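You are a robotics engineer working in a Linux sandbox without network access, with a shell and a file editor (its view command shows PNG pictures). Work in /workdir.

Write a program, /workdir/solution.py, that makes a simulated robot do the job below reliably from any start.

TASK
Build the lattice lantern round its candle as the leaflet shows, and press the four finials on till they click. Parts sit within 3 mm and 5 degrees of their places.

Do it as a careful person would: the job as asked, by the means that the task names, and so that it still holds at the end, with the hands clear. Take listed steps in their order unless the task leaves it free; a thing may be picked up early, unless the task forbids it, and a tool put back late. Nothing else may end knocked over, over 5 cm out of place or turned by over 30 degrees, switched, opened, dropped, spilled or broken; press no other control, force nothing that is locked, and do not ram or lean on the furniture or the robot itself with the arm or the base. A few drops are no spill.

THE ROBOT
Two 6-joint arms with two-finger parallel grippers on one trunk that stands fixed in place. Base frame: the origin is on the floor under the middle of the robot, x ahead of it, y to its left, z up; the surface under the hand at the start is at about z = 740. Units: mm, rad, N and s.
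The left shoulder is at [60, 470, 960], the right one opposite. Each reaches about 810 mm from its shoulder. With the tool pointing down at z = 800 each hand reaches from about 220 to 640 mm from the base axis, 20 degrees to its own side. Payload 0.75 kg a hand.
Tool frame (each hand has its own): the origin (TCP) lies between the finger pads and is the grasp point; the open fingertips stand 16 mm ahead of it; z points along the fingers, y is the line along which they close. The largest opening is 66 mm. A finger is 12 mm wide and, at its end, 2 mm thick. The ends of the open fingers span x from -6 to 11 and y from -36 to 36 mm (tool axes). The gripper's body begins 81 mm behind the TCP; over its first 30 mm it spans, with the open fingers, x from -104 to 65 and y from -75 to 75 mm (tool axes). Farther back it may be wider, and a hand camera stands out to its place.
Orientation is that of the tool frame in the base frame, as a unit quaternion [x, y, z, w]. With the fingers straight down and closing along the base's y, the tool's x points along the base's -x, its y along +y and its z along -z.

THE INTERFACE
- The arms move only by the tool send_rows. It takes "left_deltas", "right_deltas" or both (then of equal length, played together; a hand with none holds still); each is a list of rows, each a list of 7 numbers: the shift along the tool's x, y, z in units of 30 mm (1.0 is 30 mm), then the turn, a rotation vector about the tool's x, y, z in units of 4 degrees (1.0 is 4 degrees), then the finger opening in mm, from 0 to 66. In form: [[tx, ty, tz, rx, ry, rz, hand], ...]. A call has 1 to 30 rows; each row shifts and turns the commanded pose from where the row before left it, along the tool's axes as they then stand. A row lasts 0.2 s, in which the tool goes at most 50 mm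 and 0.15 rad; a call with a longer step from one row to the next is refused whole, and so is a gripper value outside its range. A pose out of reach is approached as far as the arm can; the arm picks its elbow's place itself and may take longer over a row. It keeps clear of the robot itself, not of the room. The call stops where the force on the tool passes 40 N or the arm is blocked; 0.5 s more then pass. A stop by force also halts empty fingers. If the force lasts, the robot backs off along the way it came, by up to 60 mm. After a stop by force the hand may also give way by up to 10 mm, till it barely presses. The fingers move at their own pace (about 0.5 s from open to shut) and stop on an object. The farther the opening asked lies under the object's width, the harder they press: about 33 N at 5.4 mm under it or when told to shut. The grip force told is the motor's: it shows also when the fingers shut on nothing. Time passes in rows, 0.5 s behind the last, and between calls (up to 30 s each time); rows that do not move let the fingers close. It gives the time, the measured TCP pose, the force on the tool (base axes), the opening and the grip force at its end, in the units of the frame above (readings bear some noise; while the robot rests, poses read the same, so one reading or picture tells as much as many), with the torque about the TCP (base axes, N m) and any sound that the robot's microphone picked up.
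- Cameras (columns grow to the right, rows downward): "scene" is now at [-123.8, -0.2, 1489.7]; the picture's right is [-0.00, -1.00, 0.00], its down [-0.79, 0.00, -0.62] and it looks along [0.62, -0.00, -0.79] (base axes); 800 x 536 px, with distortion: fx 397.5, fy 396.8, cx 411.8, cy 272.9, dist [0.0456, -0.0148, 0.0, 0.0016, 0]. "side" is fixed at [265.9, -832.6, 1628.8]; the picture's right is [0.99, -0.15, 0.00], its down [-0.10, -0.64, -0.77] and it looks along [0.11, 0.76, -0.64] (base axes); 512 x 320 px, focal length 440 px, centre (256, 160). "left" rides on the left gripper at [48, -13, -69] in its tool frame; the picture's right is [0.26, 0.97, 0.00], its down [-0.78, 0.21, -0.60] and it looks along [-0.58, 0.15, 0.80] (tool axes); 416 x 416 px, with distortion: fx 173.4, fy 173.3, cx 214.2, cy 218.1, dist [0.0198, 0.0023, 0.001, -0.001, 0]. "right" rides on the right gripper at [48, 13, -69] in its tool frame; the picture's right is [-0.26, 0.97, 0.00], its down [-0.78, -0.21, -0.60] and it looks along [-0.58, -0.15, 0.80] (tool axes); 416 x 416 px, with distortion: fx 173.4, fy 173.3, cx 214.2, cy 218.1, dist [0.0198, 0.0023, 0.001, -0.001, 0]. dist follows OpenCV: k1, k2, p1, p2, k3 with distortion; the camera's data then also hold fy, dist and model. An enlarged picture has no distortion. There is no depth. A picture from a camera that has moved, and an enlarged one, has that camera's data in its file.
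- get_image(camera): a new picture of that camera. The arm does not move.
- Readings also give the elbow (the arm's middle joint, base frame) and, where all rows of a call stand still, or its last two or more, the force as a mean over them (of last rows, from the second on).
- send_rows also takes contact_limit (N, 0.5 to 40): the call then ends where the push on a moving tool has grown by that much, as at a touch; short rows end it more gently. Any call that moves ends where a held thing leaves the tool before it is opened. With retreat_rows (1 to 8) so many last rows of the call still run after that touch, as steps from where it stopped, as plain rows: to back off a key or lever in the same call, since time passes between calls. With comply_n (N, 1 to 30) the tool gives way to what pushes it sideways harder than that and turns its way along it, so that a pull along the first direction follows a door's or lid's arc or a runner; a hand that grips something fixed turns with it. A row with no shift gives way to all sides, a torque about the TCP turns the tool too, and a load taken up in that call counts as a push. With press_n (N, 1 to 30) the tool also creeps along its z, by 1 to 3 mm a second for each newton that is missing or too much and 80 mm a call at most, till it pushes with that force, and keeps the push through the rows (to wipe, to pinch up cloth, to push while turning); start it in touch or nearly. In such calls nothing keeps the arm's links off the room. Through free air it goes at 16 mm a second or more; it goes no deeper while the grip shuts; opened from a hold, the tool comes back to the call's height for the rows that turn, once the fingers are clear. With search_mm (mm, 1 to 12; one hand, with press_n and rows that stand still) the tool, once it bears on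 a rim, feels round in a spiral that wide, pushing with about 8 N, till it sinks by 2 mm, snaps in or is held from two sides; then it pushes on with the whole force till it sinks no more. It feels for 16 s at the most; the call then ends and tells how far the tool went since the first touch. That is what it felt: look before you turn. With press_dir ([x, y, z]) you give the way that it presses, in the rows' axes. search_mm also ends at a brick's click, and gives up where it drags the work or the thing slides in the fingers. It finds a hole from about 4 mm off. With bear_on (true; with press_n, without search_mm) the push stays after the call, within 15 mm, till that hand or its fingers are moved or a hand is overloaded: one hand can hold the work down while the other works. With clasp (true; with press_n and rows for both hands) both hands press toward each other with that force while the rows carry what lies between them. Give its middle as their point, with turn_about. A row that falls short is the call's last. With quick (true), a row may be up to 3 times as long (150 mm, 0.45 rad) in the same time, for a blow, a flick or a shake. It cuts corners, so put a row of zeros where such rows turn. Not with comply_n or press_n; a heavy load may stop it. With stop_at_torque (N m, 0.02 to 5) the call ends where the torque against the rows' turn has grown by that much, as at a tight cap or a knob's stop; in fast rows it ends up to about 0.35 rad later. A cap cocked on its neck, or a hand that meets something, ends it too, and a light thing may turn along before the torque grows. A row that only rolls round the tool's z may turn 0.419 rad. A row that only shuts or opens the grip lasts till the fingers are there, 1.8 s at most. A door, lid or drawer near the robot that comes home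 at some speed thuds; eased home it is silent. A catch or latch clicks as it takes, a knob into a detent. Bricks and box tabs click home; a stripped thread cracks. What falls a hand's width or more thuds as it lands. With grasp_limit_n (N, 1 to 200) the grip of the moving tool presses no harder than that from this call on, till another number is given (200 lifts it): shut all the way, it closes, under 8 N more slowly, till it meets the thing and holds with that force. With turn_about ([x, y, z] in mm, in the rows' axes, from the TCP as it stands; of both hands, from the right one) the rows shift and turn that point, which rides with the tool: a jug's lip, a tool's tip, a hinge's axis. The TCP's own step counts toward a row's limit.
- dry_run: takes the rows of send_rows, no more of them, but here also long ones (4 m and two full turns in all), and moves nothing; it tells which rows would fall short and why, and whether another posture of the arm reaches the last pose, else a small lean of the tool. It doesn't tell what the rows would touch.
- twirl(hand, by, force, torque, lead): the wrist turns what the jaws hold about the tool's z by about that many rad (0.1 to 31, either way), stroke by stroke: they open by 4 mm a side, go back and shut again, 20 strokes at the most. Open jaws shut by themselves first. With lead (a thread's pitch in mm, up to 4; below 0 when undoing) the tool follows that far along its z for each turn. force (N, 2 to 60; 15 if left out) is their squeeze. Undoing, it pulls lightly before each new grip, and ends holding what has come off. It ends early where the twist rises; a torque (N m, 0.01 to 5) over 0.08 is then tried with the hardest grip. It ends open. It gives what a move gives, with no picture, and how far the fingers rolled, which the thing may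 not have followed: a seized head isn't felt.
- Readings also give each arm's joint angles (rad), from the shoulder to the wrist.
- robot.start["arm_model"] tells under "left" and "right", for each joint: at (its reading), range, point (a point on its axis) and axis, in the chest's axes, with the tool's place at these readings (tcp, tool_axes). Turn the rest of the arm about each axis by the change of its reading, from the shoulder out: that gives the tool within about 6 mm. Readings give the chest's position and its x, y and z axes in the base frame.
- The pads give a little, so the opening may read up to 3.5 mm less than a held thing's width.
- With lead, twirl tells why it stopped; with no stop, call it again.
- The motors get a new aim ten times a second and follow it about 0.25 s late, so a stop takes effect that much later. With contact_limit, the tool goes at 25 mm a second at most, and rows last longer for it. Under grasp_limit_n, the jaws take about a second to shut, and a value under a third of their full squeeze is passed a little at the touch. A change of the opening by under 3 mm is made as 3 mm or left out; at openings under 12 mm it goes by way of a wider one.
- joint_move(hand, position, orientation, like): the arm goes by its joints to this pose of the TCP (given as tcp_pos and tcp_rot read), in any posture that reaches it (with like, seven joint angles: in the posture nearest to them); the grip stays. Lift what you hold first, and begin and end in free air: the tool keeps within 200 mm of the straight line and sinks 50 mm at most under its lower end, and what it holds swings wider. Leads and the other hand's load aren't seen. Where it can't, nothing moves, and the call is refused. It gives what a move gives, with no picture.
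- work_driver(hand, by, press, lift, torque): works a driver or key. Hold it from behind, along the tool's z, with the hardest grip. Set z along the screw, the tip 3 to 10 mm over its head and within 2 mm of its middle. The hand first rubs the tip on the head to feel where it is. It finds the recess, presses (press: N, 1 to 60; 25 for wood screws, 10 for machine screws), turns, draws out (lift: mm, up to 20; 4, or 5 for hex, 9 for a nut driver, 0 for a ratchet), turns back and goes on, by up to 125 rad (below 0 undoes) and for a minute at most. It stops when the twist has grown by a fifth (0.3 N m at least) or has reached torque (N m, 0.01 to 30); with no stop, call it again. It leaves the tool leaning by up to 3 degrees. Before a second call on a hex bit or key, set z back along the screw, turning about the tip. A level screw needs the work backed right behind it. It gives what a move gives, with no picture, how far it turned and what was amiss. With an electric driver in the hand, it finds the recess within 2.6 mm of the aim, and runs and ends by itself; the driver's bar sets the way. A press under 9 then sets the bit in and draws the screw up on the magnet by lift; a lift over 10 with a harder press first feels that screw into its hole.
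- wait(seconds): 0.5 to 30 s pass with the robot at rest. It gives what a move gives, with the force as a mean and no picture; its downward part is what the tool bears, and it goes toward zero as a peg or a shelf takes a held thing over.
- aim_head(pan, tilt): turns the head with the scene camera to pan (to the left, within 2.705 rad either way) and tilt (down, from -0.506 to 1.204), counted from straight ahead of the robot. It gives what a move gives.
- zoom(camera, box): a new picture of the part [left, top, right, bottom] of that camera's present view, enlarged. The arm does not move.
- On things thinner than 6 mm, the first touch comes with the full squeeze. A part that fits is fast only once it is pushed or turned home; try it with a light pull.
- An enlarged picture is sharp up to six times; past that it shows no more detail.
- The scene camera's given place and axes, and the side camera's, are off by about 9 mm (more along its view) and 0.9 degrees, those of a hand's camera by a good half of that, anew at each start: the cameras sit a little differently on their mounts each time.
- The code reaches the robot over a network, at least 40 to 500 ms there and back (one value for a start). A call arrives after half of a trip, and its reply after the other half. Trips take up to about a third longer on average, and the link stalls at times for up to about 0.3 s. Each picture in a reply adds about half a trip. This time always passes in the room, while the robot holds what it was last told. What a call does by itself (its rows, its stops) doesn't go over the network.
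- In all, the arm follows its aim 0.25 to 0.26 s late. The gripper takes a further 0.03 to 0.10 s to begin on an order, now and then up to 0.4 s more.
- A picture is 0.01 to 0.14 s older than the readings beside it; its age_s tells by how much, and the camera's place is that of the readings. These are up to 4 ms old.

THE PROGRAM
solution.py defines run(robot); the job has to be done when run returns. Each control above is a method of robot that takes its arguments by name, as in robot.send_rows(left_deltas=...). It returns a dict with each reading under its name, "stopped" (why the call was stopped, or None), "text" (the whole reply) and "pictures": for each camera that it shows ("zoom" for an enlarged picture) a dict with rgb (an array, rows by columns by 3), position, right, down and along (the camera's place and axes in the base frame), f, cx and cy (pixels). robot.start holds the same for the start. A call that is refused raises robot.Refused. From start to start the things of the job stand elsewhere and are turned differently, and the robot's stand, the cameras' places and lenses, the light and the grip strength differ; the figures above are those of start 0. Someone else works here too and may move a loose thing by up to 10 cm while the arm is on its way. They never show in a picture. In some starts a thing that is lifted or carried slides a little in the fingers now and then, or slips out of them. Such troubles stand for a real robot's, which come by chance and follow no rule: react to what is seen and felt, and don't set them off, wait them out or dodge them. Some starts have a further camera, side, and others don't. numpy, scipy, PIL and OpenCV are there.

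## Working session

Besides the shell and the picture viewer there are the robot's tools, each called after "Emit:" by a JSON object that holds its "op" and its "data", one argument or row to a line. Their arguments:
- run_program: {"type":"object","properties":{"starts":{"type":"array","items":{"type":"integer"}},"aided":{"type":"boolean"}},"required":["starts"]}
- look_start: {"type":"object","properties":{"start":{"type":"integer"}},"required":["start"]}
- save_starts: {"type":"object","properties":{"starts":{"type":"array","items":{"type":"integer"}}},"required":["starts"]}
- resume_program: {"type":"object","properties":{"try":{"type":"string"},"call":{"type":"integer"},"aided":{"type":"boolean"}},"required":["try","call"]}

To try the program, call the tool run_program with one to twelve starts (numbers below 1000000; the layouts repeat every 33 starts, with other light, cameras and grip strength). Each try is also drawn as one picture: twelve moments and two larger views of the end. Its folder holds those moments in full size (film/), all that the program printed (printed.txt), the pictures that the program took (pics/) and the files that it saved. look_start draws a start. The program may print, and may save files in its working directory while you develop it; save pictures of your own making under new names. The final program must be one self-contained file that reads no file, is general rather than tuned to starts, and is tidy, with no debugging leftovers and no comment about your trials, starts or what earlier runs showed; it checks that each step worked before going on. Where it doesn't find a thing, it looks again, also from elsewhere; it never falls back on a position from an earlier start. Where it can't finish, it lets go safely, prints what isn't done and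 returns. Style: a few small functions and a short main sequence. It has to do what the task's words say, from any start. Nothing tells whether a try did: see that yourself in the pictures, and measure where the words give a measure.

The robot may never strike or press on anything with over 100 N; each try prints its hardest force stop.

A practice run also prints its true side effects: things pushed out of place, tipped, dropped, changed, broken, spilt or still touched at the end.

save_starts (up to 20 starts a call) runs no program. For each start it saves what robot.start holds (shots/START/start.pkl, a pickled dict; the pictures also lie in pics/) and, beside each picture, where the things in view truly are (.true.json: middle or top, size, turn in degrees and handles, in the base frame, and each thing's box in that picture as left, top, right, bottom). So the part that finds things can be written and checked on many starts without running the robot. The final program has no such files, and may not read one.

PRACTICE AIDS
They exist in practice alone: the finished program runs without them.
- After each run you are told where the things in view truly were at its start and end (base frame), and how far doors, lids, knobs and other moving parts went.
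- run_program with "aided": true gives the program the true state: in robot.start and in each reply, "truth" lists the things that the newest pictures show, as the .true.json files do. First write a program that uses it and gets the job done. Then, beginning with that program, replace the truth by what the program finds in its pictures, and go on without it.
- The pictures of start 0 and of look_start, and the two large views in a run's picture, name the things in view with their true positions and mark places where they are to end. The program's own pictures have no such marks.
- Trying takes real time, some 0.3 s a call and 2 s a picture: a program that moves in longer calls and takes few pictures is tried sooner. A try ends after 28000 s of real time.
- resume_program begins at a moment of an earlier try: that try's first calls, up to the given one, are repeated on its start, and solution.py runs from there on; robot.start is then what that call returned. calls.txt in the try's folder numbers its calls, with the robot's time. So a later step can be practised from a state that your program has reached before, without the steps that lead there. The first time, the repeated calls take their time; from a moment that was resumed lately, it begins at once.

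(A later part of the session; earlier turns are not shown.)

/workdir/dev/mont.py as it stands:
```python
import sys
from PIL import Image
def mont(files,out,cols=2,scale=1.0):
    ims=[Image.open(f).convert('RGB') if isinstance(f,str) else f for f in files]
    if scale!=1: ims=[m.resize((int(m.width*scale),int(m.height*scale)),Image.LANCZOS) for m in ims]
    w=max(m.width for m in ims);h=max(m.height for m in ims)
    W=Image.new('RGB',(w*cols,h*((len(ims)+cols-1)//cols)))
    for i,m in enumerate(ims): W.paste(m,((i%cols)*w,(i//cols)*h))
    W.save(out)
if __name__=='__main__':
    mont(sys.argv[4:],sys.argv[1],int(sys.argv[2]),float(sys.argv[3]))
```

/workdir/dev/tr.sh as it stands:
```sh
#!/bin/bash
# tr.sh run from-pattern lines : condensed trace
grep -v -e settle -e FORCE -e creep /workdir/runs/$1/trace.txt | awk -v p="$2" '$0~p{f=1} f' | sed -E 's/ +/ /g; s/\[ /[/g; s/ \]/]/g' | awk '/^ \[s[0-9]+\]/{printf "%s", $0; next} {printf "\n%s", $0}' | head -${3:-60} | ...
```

View /workdir/pics/a.png

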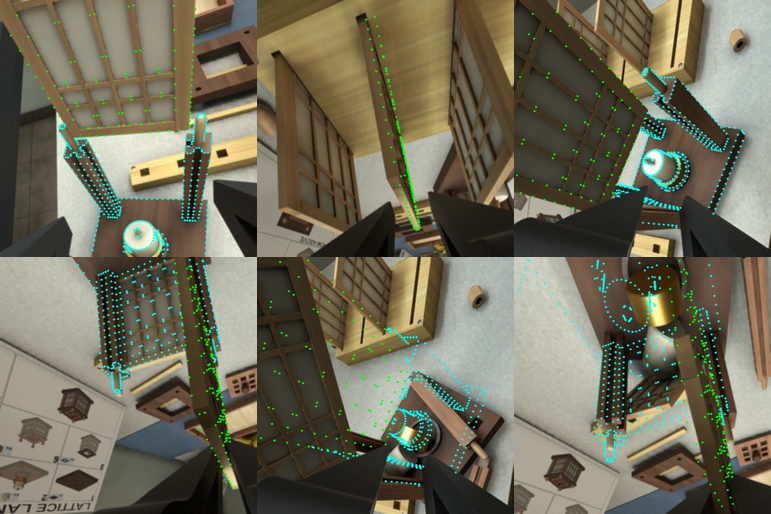

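```bash
cd /workdir; R=runs/023_start73; python dev/mont.py pics/a.png 2 1.7 $R/s078*.jpg $R/s079*.jpg; awk '/plan pane 2.76/{f=1} f' $R/trace.txt | head -48 | cut -c1-150 | grep -v refine
```

```text
plan pane 2.76 1 2 0.75 right 42.0
   creep [-0.72 -0.08  0.36 -0.15 -0.1   0.03] 
sight pane 0.6 [-2.42  0.64  0.19  0.13  0.06 -2.97]
      [s077]
   settle [-0.54 -0.65 -0.99]
grasp 4.2 [-1.17 -0.5  -0.28 -0.04  0.03 -0.18]
watch 80 [-137.04   58.49  150.51] [ 1.15 -0.46  2.62 -1.28  0.3  -2.62]
   creep [ 1.4   0.33  0.19 -0.12 -0.12  0.03] 
   creep [-0.06 -1.    0.79 -0.08 -0.01  0.05] 
      [s078]
      [s079]
   sd [0.53 0.4  0.48]
   FORCE [-2.8, -7.0, 6.9]
   settle [2.22 2.29 7.66]
   FORCE [-0.4, -0.6, 7.0]
   settle [ 0.41  0.21 -2.17]
   settle [-0.23 -1.4  -2.5 ]
   settle [ 0.52 -1.28  0.59]
   FORCE [-2.9, -4.7, 3.2]
   settle [ 0.3  -1.22  0.25]
   FORCE [-1.3, -6.3, 4.7]
   settle [-0.03  0.17 -0.91]
over [ -0.03   0.17 132.09   0.06   0.14  -0.11]
down 124 [  0.32  -0.63 119.54  -0.35   0.15  -0.15] [2.3, 3.3, 6.8]
down 117 [  0.13  -0.38 111.28  -0.48   0.2    0.06] [2.0, 3.4, 5.9]
down 95 [ 0.92  0.24 94.15 -0.08 -0.04 -0.03] [1.6, 2.2, 7.4]
down 50 [ 2.77  7.06 66.78  1.79 -0.62  0.11] [-0.7, -4.5, 16.5]
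   creep [ 3.62  1.86  1.59 -0.44  0.12  0.35] 
   creep [-0.47  0.22  0.08 -0.1  -0.14  0.04] 
      [s080]
      [s081]
   sd [13.18  4.2   3.25]
TROUBLE the pane and its place cannot be seen 3.8
watch 80 [-90.58  65.9  222.35] [ 0.91  0.51  1.45 -0.03  0.49  2.64]
   creep [ 1.12  0.44  0.17 -0.13 -0.06 -0.05] 
   creep [-2.15 -3.68 -0.64 -0.02  0.26  0.49] 
```

View /workdir/pics/a.png

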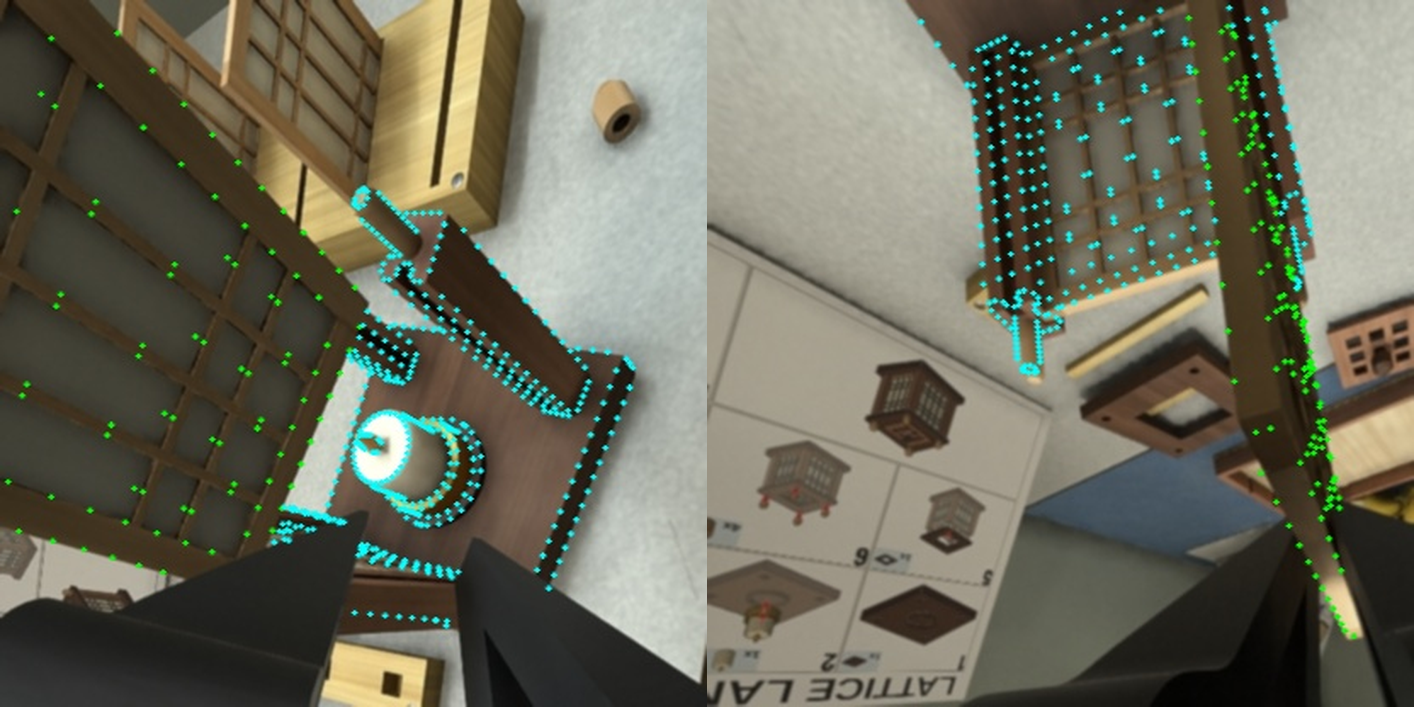

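```bash
cd /workdir; dev/tr.sh 023_start48 "plan pane" 2000 | grep -v -e search -e ' sd' -e 'refine holder' | awk '/^ refine watcher seat/{printf "%s", " | S " $4 " " $5 " " $6 " " $7; next} /^ refine watcher part/{print " P " $4,$5,$6,$7,$8,$9,$10; next} /^over/{printf "%s", "  over " $2 " " $3 " " $4; next} /^down/{printf "%s", " d" $2 " " $3 " " $4 " " $5 " F" $11; next} {print}' | cut -c1-260 | head -90
```

```text
plan pane 2.69 0 0 1.33 right 49.0
sight pane 0.5 [-0.03 -0.72 0.41 0.2 0.27 0.3] [s087]
grasp 4.0 [-0.76 0.33 -0.5 -0.18 -0.12 0.07]
watch 80 [-109.5 -26.53 167.49] [1.24 0.41 1.44 -0.83 1.15 -2.35]
 | S 0.56 [1.24 -0.87 2.51 P 0.61 [2.97 -0.75 1.01 0.26 -0.09 0.53]
  over [0.18 0.01 133.69 d124 [-0.38 1.96 126.98 F2.4] d117 [2.11 1.93 121.41 F4.7] d95 [4.37 0.98 105.86 F5.2] | S 0.53 [-9.5 4.57 4.38 P 0.57 [-2.33 -0.13 -5.22 0.48 -14.52 0.13]
TROUBLE a pose is out of reach 3.8
watch 48 [-169.35 14.3 132.68] [1.38 1.04 0.84 -1.07 1. -2.59]
 | S 0.84 [0.48 3.2 -0.06 P 0.63 [2.09 -3.44 0.54 0.23 -0.31 -0.21]
  over [-0.01 0.17 33.17 d24 [1.69 0.51 24.78 F0.7] d17 [1.73 0.68 18.03 F1.5] d0 [2.57 1.19 1.71 F2.7]pressed 4 [1.29 0.87 1.26 0.27 -0.16 -0.03] [-0.4, -0.2, 6.6]
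 | S 0.81 [0.08 1.43 2.22 P 0.61 [-0.71 0.61 0.03 -0.1 -0. 0.]
seen [-0.71 2. 1.24 0.45 -0.29 0.23]
PRINT Moving the pane: a pose is out of reach.
refit True post 0.6 [3.17 7.41 0.1 -0.05 0.04 3.83] [s096]
refit True pane 0.74 [0.24 1.74 -0.21 -0.02 -0.17 0.01] [s097]
CHECKPOINT 534 ['pos', 'pos', 'pos', 'pos', 'bas', 'soc', 'can']
plan pane 3.56 0 0 2.26 right 56.0
sight pane 0.56 [-0.62 0.07 0.79 0.38 0.32 0.67] [s098]
grasp 3.8 [-0.15 0.5 0.32 -0.21 0.04 0.29]
 route -0.43 1.15 [9.61 0.15]
watch 80 [-110.5 -27.62 168.23] [1.23 0.38 1.49 -0.83 1.12 -2.34]
 | S 0.49 [1.61 -1.23 2.35 P 0.66 [1.65 -1.62 -0.09 -0.09 0.22 0.01]
  over [-0.23 0.09 133.66 d124 [-1.42 3.42 129.66 F4.7] | S 0.6 [-0.06 0.65 1.81 P 0.61 [-2.31 0.56 -0.74 0.05 -0. 0.03]
  over [-0.31 -0.27 131.64 d124 [0.7 0.47 127.37 F1.3] d117 [-0.5 -0.58 115.04 F1.8] d95 [-0.76 -0.5 93.14 F0.6] d50 [-1.16 -0.07 49.06 F0.9] d0 [-0.13 0.91 3.07 F3.5]pressed 4 [0.08 1.11 2.98 0.37 -0.1 -0.15] [-0.6, -1.9, 8.7]
 | S 0.53 [-0.14 0.27 0.53 P 0.47 [0.15 -1.47 -0.48 0.29 0.21 -0.43]
seen [1.23 1.29 4.76 0.53 -0.76 -0.17]
 | S 0.56 [0.61 -0.27 1.48 P 0.63 [0.4 -0.17 0.21 -0.11 0.07 0.35]
  over [-0.02 0.12 132.14 d124 [-0.44 0.38 122.75 F1.7] d117 [0.08 0.16 117.27 F1.5] d95 [-0.15 0.05 96.05 F1.1] d50 [0.54 0.23 52.06 F1.3] d0 [0.77 1.6 3.92 F3.7]pressed 4 [0.58 2.15 3.98 0.53 -0.02 -0.2] [1.5, 1.1, 10.0]
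 | S 0.54 [-0.45 0.09 0.59 P 0.48 [0.49 -0.63 -0. 0.18 0.06 -0.44]
seen [1.45 2. 4.94 0.68 -0.56 -0.28]
 | S 0.46 [0.97 -1.19 0.39 P 0.61 [0.46 -1.49 0.67 -0.17 0.54 0.73]
  over [-0.55 -0.54 133.14 d124 [0.15 0.4 124.62 F1.1] d117 [-0.45 -0.42 116.38 F1.5] d95 [0.09 -0.72 97.5 F1.2] d50 [0.23 -0.29 52.52 F1.8] d0 [0.93 0.99 4.57 F3.2]pressed 4 [0.65 2.16 4.77 0.64 -0.18 -0.14] [-2.6, -1.6, 9.7]
 | S 0.51 [-1.29 0.41 0.04 P 0.54 [1.75 -1.44 0.88 0.33 0.33 -0.3]
seen [2.05 1.67 5.02 0.77 -1.01 -0.61]
 | S 0.53 [0.85 -0.11 0.77 P 0.64 [0.73 -0.68 0.77 -0.05 0.49 0.82]
  over [-0.47 0.39 133.28 d124 [-0.88 -0.1 124.34 F1.3] d117 [-0.98 -0.18 115.83 F0.3] d95 [-0.07 0.55 96.94 F1.2] d50 [0.82 0.37 51.89 F0.8] d0 [0.54 0.97 4.08 F4.2]pressed 4 [0.3 1.95 4.26 0.56 -0.15 -0.07] [-1.5, -0.3, 8.3]
 | S 0.54 [-0.64 0.09 0.86 P 0.51 [2.02 -1.52 1.49 0.38 0.36 -0.46]
seen [1.29 1.24 4.13 0.34 -0.97 -0.12]
 | S 0.59 [0.67 0.18 1.41 P 0.65 [1.41 -0.35 0.92 -0.09 0.47 0.71]
  over [0.16 -0.72 132.27 d124 [0.15 -0.13 118.73 F0.6] d117 [0.06 -1.11 114.62 F-0.4] d95 [1.12 -0.14 97.19 F0.6] d50 [1.56 0.12 51.81 F1.6] d0 [2.06 0.13 2.21 F2.0]pressed 4 [1.23 0.6 2.28 0.21 -0.18 -0.13] [-1.5, -1.2, 7.8]
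 | S 0.52 [-0.38 0.47 0.27 P 0.51 [0.41 -0.37 0.54 0.27 -0.23 -0.5]
seen [1.78 1.46 2.85 0.6 -0.62 -0.27]
 | S 0.56 [0.31 -0.47 -0.28 P 0.61 [0.2 0.22 0.14 -0.14 0.35 0.39]
  over [-0.62 0.38 133.02 d124 [0.62 1.53 126.36 F1.3] d117 [0.83 2.05 120.14 F1.6] d95 [0.6 0.89 96.74 F0.6] d50 [1.39 1.46 52.39 F0.5] d0 [1.96 1.33 2.46 F0.8]pressed 4 [1.14 2.59 2.46 0.46 -0.13 -0.08] [-2.1, -0.3, 9.4]
 | S 0.51 [-0.89 0.25 0.13 P 0.51 [0.72 -0.43 0.16 0.24 0.36 -0.47]
seen [2.26 1.76 3.77 0.31 -0.9 -0.16]
 | S 0.59 [0.58 -0.01 -0.31 P 0.58 [0.37 -0.05 0.28 -0.07 0.47 0.38]
  over [-0.76 0.06 134.66 d124 [0.98 0. 125.5 F1.4] d117 [0.99 0.49 117.72 F1.2] d95 [1.91 1.15 96.69 F1.6] d50 [1.86 0.92 51.03 F1.4] d0 [1.85 1.66 3.09 F4.0]pressed 4 [1.6 1.77 3.05 0.35 -0.06 -0.14] [-2.7, -2.1, 8.9]
 | S 0.51 [-0.87 0.14 0.18 P 0.51 [0.33 -0.42 0.55 0.2 0.21 -0.43]
seen [1.98 1.49 5.24 0.4 -0.75 -0.11]
 | S 0.58 [0.66 -0.12 -0.46 P 0.61 [1.15 -1.3 0.7 -0.2 0.52 0.61]
  over [0.8 0.29 133.11 d124 [1.26 0.55 124.95 F1.8] d117 [1.42 0.89 118.27 F1.3] d95 [1.38 0.81 98. F0.8] d50 [1.47 0.5 51.4 F0.4] d0 [1.91 1.69 3.34 F0.6]pressed 4 [1.28 2.53 3.2 0.54 -0.09 0.09] [3.1, 0.3, 9.0]
 | S 0.47 [-1.19 -0.47 0.05 P 0.54 [1.31 -1.42 1.5 0.29 1. -0.41]
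seen [2.87 1.88 8.07 0.31 -1.24 -0.08]
 | S 0.61 [1.11 0.24 -0.16 P 0.59 [1.71 -1.2 1.26 -0.24 0.67 0.94]
  over [0.23 0.68 133.74 d124 [-0.39 0.05 122.11 F0.3] d117 [-0.64 -0.48 117.85 F0.9] d95 [0.19 0.31 95.99 F1.2] d50 [-0.01 0.23 51.73 F1.5] d0 [1.37 0.97 4. F3.4]pressed 4 [0.28 1.51 4.15 0.42 -0.32 0.11] [-2.5, -1.3, 7.0]
 | S 0.55 [-0.22 -0.08 0.22 P 0.5 [1.55 -1.72 1.42 0.35 0.6 -0.44]
seen [1.93 1.38 4.61 0.27 -1.05 0.19]
 | S 0.6 [0.06 -0.06 0.19 P 0.58 [0.88 -0.27 -0.1 -0.09 0.23 0.83]
  over [0.24 -0.81 133.45 d124 [-0.2 3.06 129.8 F4.5] | S 0.59 [0.13 -0.02 0.02 P 0.61 [0.03 0.13 0.1 -0.16 -0.14 0.23]
  over [-0.33 -0.03 134.74 d124 [0.96 0.18 123.39 F0.2] d117 [1.5 0.84 118.34 F0.6] d95 [1.26 0.55 95.81 F2.4] d50 [2.02 0.4 50.79 F1.0] d0 [1.93 1.27 3.49 F3.6]pressed 4 [0.16 2.61 3.82 0.56 -0.02 0.04] [-1.1, -0.6, 7.2]
 | S 0.52 [-0.75 -0.13 0.34 P 0.51 [1.72 -1.66 1.83 0.31 1.05 -0.55]
seen [2.18 1.46 4.38 -0.08 -1.09 -0.04]
 | S 0.61 [0.62 0.15 -0.36 P 0.64 [0.74 -0.37 0.07 0. 0.42 0.75]
  over [-0.12 -0.27 131.9 d124 [0.35 -0.28 125.02 F1.5] d117 [-0.05 -0.43 117.77 F1.3] d95 [0.45 -0.27 97.36 F1.4] d50 [-0.5 0.72 51.95 F0.7] d0 [0.66 1.55 4.91 F3.7]pressed 4 [0.73 1.57 4.8 0.39 0.01 -0.15] [-0.4, -0.8, 8.9]
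 | S 0.52 [-0.89 -0.37 0.12 P 0.54 [1.48 -1.54 1.51 0.4 0.47 -0.51]
seen [2.18 1.53 5.7 0.47 -0.8 -0.31]
 | S 0.6 [0.81 0.18 -0.17 P 0.61 [1.38 -0.59 0.32 -0.1 0.54 1.]
  over [0.37 -0.33 134.05 d124 [1.66 0.9 129.61 F0.9] | S 0.61 [0.03 -0.12 -0.02 P 0.63 [-0.38 -0.44 0.02 0.04 -0.13 0.15]
  over [-0.96 0.45 133.38 d124 [-1.51 4.61 129.9 F4.7] | S 0.58 [-0.06 -0.17 0.07 P 0.63 [-0.02 -0.08 0.09 -0.06 -0.15 0.13]
  over [0.01 -0.41 133.21 d124 [-0.02 -0.77 123.52 F1.3] d117 [-0.13 -0.55 117.3 F1.6] d95 [0.02 -0.48 95.52 F2.1] d50 [0.82 -0.33 51.53 F1.5] d0 [1.61 0.63 5.22 F3.8]pressed 4 [1.05 1.72 5.34 0.52 -0.12 -0.13] [-3.3, -2.7, 7.8]
 | S 0.54 [-0.45 0.12 0.41 P 0.53 [1.81 -1.68 1.62 0.43 0.47 -0.51]
seen [1.99 1.83 5.29 0.47 -0.83 -0.12]
 | S 0.6 [0.13 -0.27 0.11 P 0.59 [0.47 -0.5 0.27 0.01 0.51 0.82]
  over [-0.04 0.35 132.4 d124 [0.68 1.55 125.17 F1.1] d117 [1.71 1.73 118.65 F0.5] d95 [1.01 1.63 96.91 F0.8] d50 [2.11 1.44 51.94 F0.7] d0 [2.04 2.1 5.26 F4.6]pressed 4 [2.14 2.3 5.15 0.44 -0.31 -0.13] [-0.6, -1.4, 8.9]
 | S 0.51 [-0.48 0.22 0.23 P 0.48 [0.61 -0. 0.35 0.07 0.27 -0.35]
seen [1.69 1.52 5.86 0.32 -0.73 -0.2]
 | S 0.58 [0.43 0.03 -0.6 P 0.64 [0.82 -1.09 0.42 -0.06 0.72 0.51]
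  over [-0.49 0.51 133.26 d124 [-0.59 0.01 123.54 F1.1] d117 [-1.08 0.26 117.37 F1.4] d95 [-0.33 0.23 96.03 F0.9] d50 [0.49 -0.01 51.39 F1.3] d0 [0.8 1.18 5.32 F4.9]pressed 4 [0.46 1.95 5.4 0.44 -0.16 -0.22] [-2.8, -2.8, 8.8]
 | S 0.53 [-0.74 0.21 0.36 P 0.51 [1.47 -1.35 1.52 0.3 0.67 -0.48]
seen [2.24 1.29 5.49 0.16 -0.93 -0.32]
 | S 0.59 [0.73 -0.42 -0.18 P 0.6 [0.29 0.15 -0.36 -0.04 0.42 0.51]
  over [1.03 -0.31 131.71 d124 [0.8 -0.01 124.47 F0.3] d117 [-0.47 -0.59 115.49 F1.7] d95 [0.3 0.16 96.18 F0.9] d50 [0.93 0.09 52.13 F1.1] d0 [1.16 1.93 6.17 F4.1]pressed 4 [0.74 2.76 6.22 0.75 0.07 -0.05] [-0.2, -0.7, 10.9]
 | S 0.48 [-0.71 -0.31 -0.18 P 0.47 [0.2 -0.48 0.33 0.12 0.56 -0.36]
seen [1.37 1.82 7.94 0.55 -0.56 -0.27]
 | S 0.58 [0.64 0.09 0.22 P 0.61 [1.24 -0.98 0.9 -0.01 0.88 0.72]
  over [-0.53 0.87 133.21 d124 [-0.59 0.61 123.28 F1.0] d117 [0.55 1.26 117.87 F1.2] d95 [0.55 1.47 96.21 F1.0] d50 [1.16 1.25 51.45 F1.3] d0 [1.54 2.78 6.69 F4.8]pressed 4 [0.3 3.06 6.33 0.49 -0.19 0.08] [-4.0, -2.2, 9.4]
 | S 0.53 [-1.49 -0.02 0.38 P 0.46 [0.67 -0.43 -0.03 0.14 0.35 -0.45]
seen [1.34 1.63 6.85 0.47 -0.68 -0.07]
```

```bash
cd /workdir; R=runs/023_start48; python dev/mont.py pics/a.png 3 1.2 $R/s10{1,3,5,2,4,6}*.jpg; awk '/plan pane 3.56/{f=1} f' $R/trace.txt | grep -e refine -e creep -e '\[s' -e seen | sed -n '11,36p' | cut -c1-150
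```

```text
   creep [ 2.17  1.02  1.22 -0.03 -0.28  0.24] ['stopped', 'text', '1.99 times; it has an f, cx and cy of its own', 'pictures']
   creep [-0.49  0.1   0.66  0.12  0.03 -0.02] ['stopped', 'text', '1.59 times; it has an f, cx and cy of its own', 'pictures']
   refine watcher seat 0.6 [-0.06  0.65  1.81 -0.06 -0.38  0.28]
   refine watcher part 0.61 [-2.31  0.56 -0.74  0.05 -0.    0.03]
   refine holder  seat 0.59 [ 1.34  0.38 -1.07  0.06 -0.1  -0.1 ]
   refine holder  part 0.45 [ 0.6   0.11  0.78 -0.17 -0.03  0.03]
      [s101]
      [s102]
   creep [ 3.47  1.22  3.39 -0.15 -0.54  0.44] 
   creep [-0.42  0.25  0.42  0.17  0.03  0.01] 
   refine watcher seat 0.53 [-0.14  0.27  0.53  0.09 -0.61  0.27]
   refine watcher part 0.47 [ 0.15 -1.47 -0.48  0.29  0.21 -0.43]
   refine holder  seat 0.65 [ 0.88  1.35  0.17  0.11  0.2  -0.33]
   refine holder  part 0.0 [-0. -0.  0. -0.  0. -0.]
      [s103]
      [s104]
seen [ 1.23  1.29  4.76  0.53 -0.76 -0.17]
   creep [ 3.95  1.47  3.83 -0.19 -0.59  0.48] 
   creep [-0.38  0.12  0.6   0.17  0.06 -0.  ] 
   refine watcher seat 0.56 [ 0.61 -0.27  1.48  0.18  0.09  0.05]
   refine watcher part 0.63 [ 0.4  -0.17  0.21 -0.11  0.07  0.35]
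   refine holder  seat 0.84 [-0.01 -0.01 -0.02  0.01 -0.   -0.03]
   refine holder  part 0.42 [-0.14  0.25  0.25 -0.24  0.01  0.3 ]
      [s105]
      [s106]
   creep [ 4.53  1.42  4.58 -0.23 -0.66  0.53] 
```

View /workdir/pics/a.png

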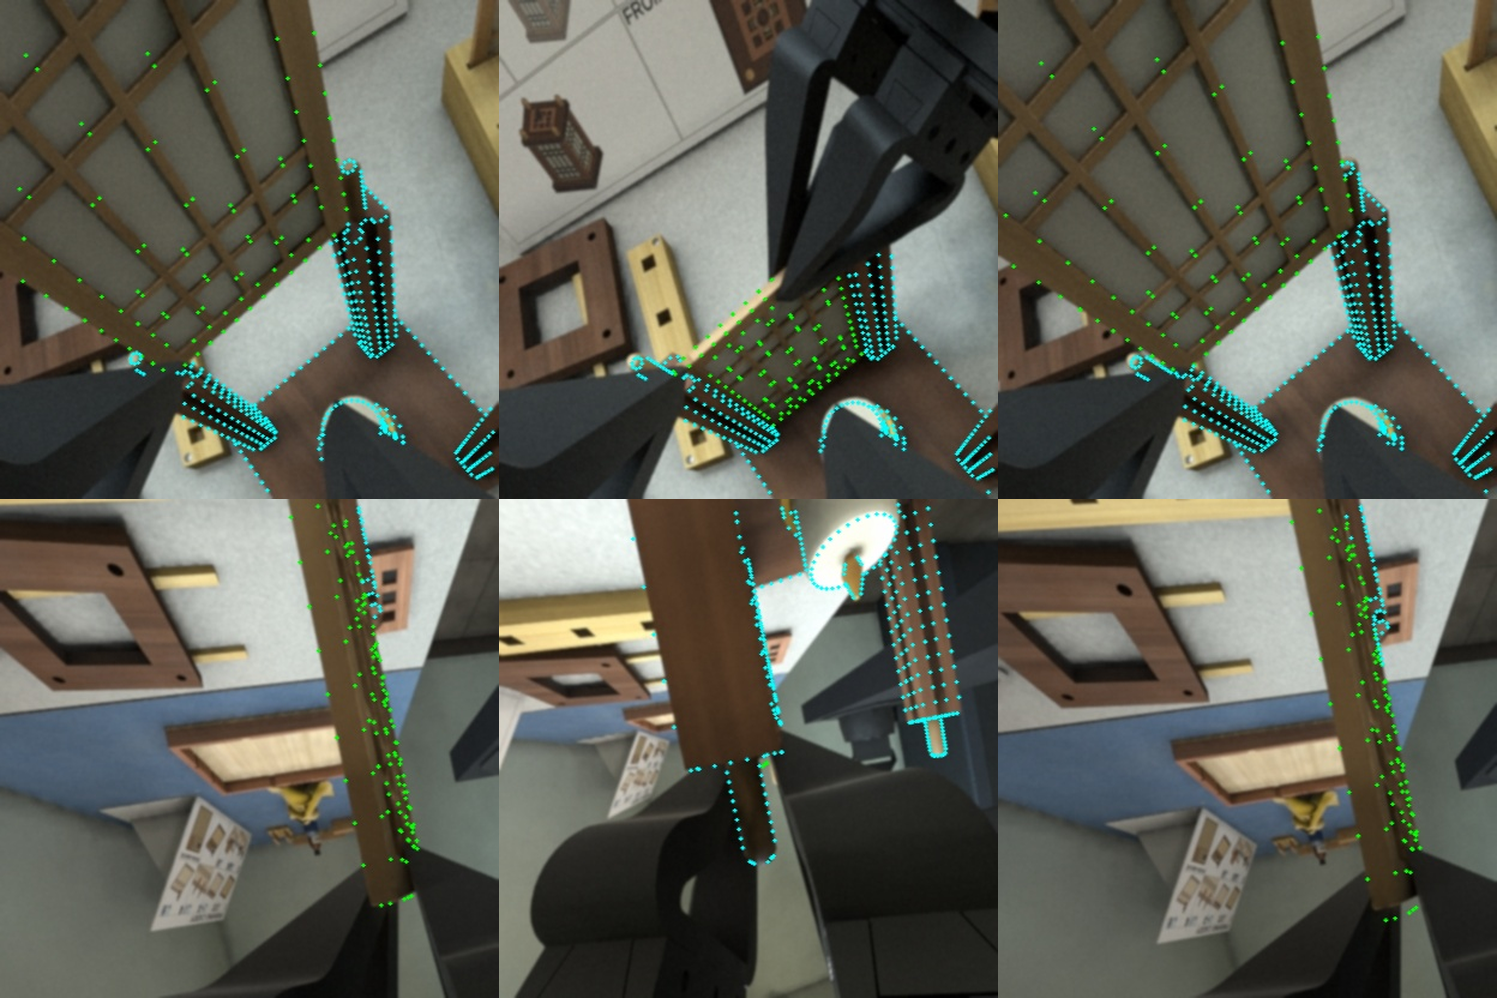

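```bash
cd /workdir; cat > dev/tc.sh <<'E'
#!/bin/bash
# tc.sh run from-pattern lines : very condensed trace
/workdir/dev/tr.sh $1 "$2" 5000 | grep -v -e '^search' -e '^ sd' -e 'refine holder' | awk '/^ refine watcher seat/{printf "%s", " | S " $4 " " $5 " " $6 " " $7; next} /^ refine watcher part/{print " P " $4,$5,$6,$7,$9; next} /^over/{printf "%s", "  over " $2 " " $3 " " $4; next} /^down/{printf "%s", " d" $2 " " $3 " " $4 " " $5 " F" $11; next} {print}' | cut -c1-230 | head -${3:-60}
E
chmod +x dev/tc.sh; dev/tc.sh 023_start66 "plan pane" 200 | grep -v CHECK | awk 'NR<12 || /plan|sight|grasp|TROU|PRINT|HEARD|refit|seen|watch/' | head -70
```

```text
plan pane 8.74 0 1 1.98 left 35.0
sight pane 0.56 [-0.1 -0.87 0.31 -0.11 0.06 0.37] [s073]
grasp 3.8 [-0.21 -0.43 -0.72 0.11 -0.13 -0.02]
 route -1.09 1.14 [4.24 0.49]
watch 80 [-49.63 -154.25 161.58] [0.79 0.46 1.53 1.14 0.77 0.91]
 | S 0.67 [-0.25 -0.44 -0.8 P 0.63 [1.51 2.33 3.14 0.36
  over [-0.33 -0.12 133.26 d124 [3.78 -4.13 128.36 F6.2] | S 0.65 [-0.15 -1.87 -1.08 P 0.65 [-1.21 -2.01 -1.55 -0.08
  over [0.33 -0.63 133.04 d124 [3.82 -3.5 129.95 F6.7] | S 0.67 [0.37 -0.97 0.38 P 0.62 [0.27 -0.46 0.73 0.65
  over [0.17 0.38 134.05 d124 [3.12 -3.39 129.44 F5.9] | S 0.66 [0.22 -0.37 0.46 P 0.65 [-0.43 -0.15 -0.53 0.5
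  over [0.24 -0.24 133.88 d124 [0.14 -2.07 123.72 F1.3] d117 [-0.38 -1.79 116.1 F1.0] d95 [0.93 -1.33 94.39 F1.0] d50 [0.95 -2.61 50.54 F2.1] d0 [1.44 -2.3 0.72 F2.1]pressed 4 [1.45 -2.36 -0.29 -0.14 -0.21 -0.08] [-0.5, -0.1, 8.3]
seen [-1.84 -0.77 -1.9 0.07 0.25 0.32]
refit True post 0.71 [0.11 -0.13 -0.01 0.01 0.01 0.03] [s084]
refit True pane 0.54 [-0.17 -0.27 -3.49 -0.43 0.44 0.11] [s085]
refit False finial 0.47 [-0.06 0.79 0.04 -0. -0. 0.13]
plan pane 6.76 0 1 0.0 left 7.0
sight pane 0.47 [1.69 -0.87 0.19 0.12 0.06 0.95] [s086]
grasp 3.8 [0.71 0.06 0.53 -0.09 -0.11 0.2]
watch 80 [26.92 -162.27 177.55] [0.68 0.74 0.93 0.89 1.31 0.98]
seen [-0.15 1.83 0.27 0.48 -0.11 0.05]
refit True post 0.66 [-0.15 0.14 0.2 -0.02 -0.02 0.05] [s093]
refit True pane 0.56 [-0.09 0.39 0.62 0.06 -0.82 -0.35] [s094]
refit False finial 0.47 [-0.05 0.81 0.05 -0. -0. 0.2]
plan pane 6.76 2 0 4.92 right 63.0
sight pane 0.5 [-2.48 0.25 0.53 -0.13 -0.06 -2.77] [s095]
grasp 4.2 [0.04 0.11 0.71 -0.21 -0.04 -0.61]
TROUBLE stopped in row 10 (right hand): the force on the tool passed its limit at 40 N (the readings are from after the stop); the commanded pose is now the measured one 
watch 80 [-100.1 156.62 119.19] [0.53 0.88 1.11 1.09 0.74 -0.17]
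PRINT Moving the pane: stopped in row 10 (right hand): the force on the tool passed its limit at 40 N (the readings are from after the stop); the commanded pose is now th
refit True post 0.64 [-0.14 0.02 0.21 0. -0.01 0.01] [s098]
refit True pane 0.15 [-5.3 -1.01 -0.64 0.21 -0.14 0.04] [s099]
refit False finial 0.47 [-0.13 0.63 0.03 -0. -0. -0.08]
plan pane 52.84 1 2 1.45 right 49.0
sight pane 0.51 [-1.17 0.03 0.02 -0.1 -0.28 0.03] [s100]
grasp 15.2 [0.54 2.67 2.01 -0.48 0.08 0.16]
watch 80 [31.09 166.85 126.4] [0.44 0.53 1.23 0.79 1.52 -0.73]
TROUBLE the right hand is held back 8.7
watch 80 [-78.65 55.84 217.89] [0.85 0.7 1.06 -0.02 0.8 2.62]
  over [0.11 0.72 32.4 d24 [0.13 1.43 24.48 F1.2] d17 [-0.5 0.71 16.54 F0.5] d0 [2.64 4.27 13.03 F9.7]PRINT Moving the pane: the right hand is held back.
refit True post 0.64 [-0.08 0.03 0.21 0.01 0.02 0.] [s145]
refit True pane 0.27 [1.88 -2.57 0.14 -0.05 -0.06 0.01] [s146]
refit False finial 0.49 [0. 0.89 0.06 -0. -0. 0.25]
refit False pane 0.2 [0.64 2.68 0.02 0.02 0. 0.89]
refit True pane 0.16 [-5.79 3.59 -0.81 -0.01 0.21 0.93] [s147]
plan pane 0.39 0 1 0.39 right 35.0
sight pane 0.62 [-3.61 0.48 0.07 0.06 -0.14 -3.89] [s148]
grasp 4.6 [-0.79 -0.32 -0.54 -0.06 -0.12 0.]
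watch 80 [-124.37 55.75 139.95] [1.17 -0.25 2.45 -1.42 0.35 -2.57]
seen [0.04 1.37 3.89 0.94 -0.2 0.53]
TROUBLE a pose is out of reach 3.8
watch 80 [-155.01 53.72 84.29] [1.2 1.02 0.8 -0.82 1.18 0.34]
seen [0.85 1.82 0.64 0.04 -0.66 0.12]
PRINT Moving the pane: a pose is out of reach.
refit True post 0.65 [-0.16 -0.05 0.1 0. -0. 0.01] [s171]
refit True pane 0.7 [-1.93 1.68 -0.51 0.23 -0.13 0.22] [s172]
refit False finial 0.48 [-0.11 0.74 0.04 -0. -0. 0.14]
plan pane 0.38 0 1 0.38 right 35.0
sight pane 0.6 [-2.11 0.43 0.17 0.06 -1.1 -3.23] [s173]
grasp 4.2 [0.32 0.75 -0.15 -0.26 0.18 0.07]
watch 80 [-155.7 -37.42 88.05] [1.57 0.29 2.03 -1.29 1.24 -2.33]
seen [0.72 0.43 0.11 -0.02 -0.12 -0.04]
refit True post 0.65 [0.01 0.1 0.11 -0.03 0.05 -0.07] [s182]
refit True pane 0.51 [0.05 0.42 0.35 -0.13 -0.25 0.39] [s183]
refit False finial 0.49 [-0.06 0.75 0.04 -0. -0. 0.14]
PRINT Stopped: a pane was not found. Not done: pane, crown, finial, grille.
```

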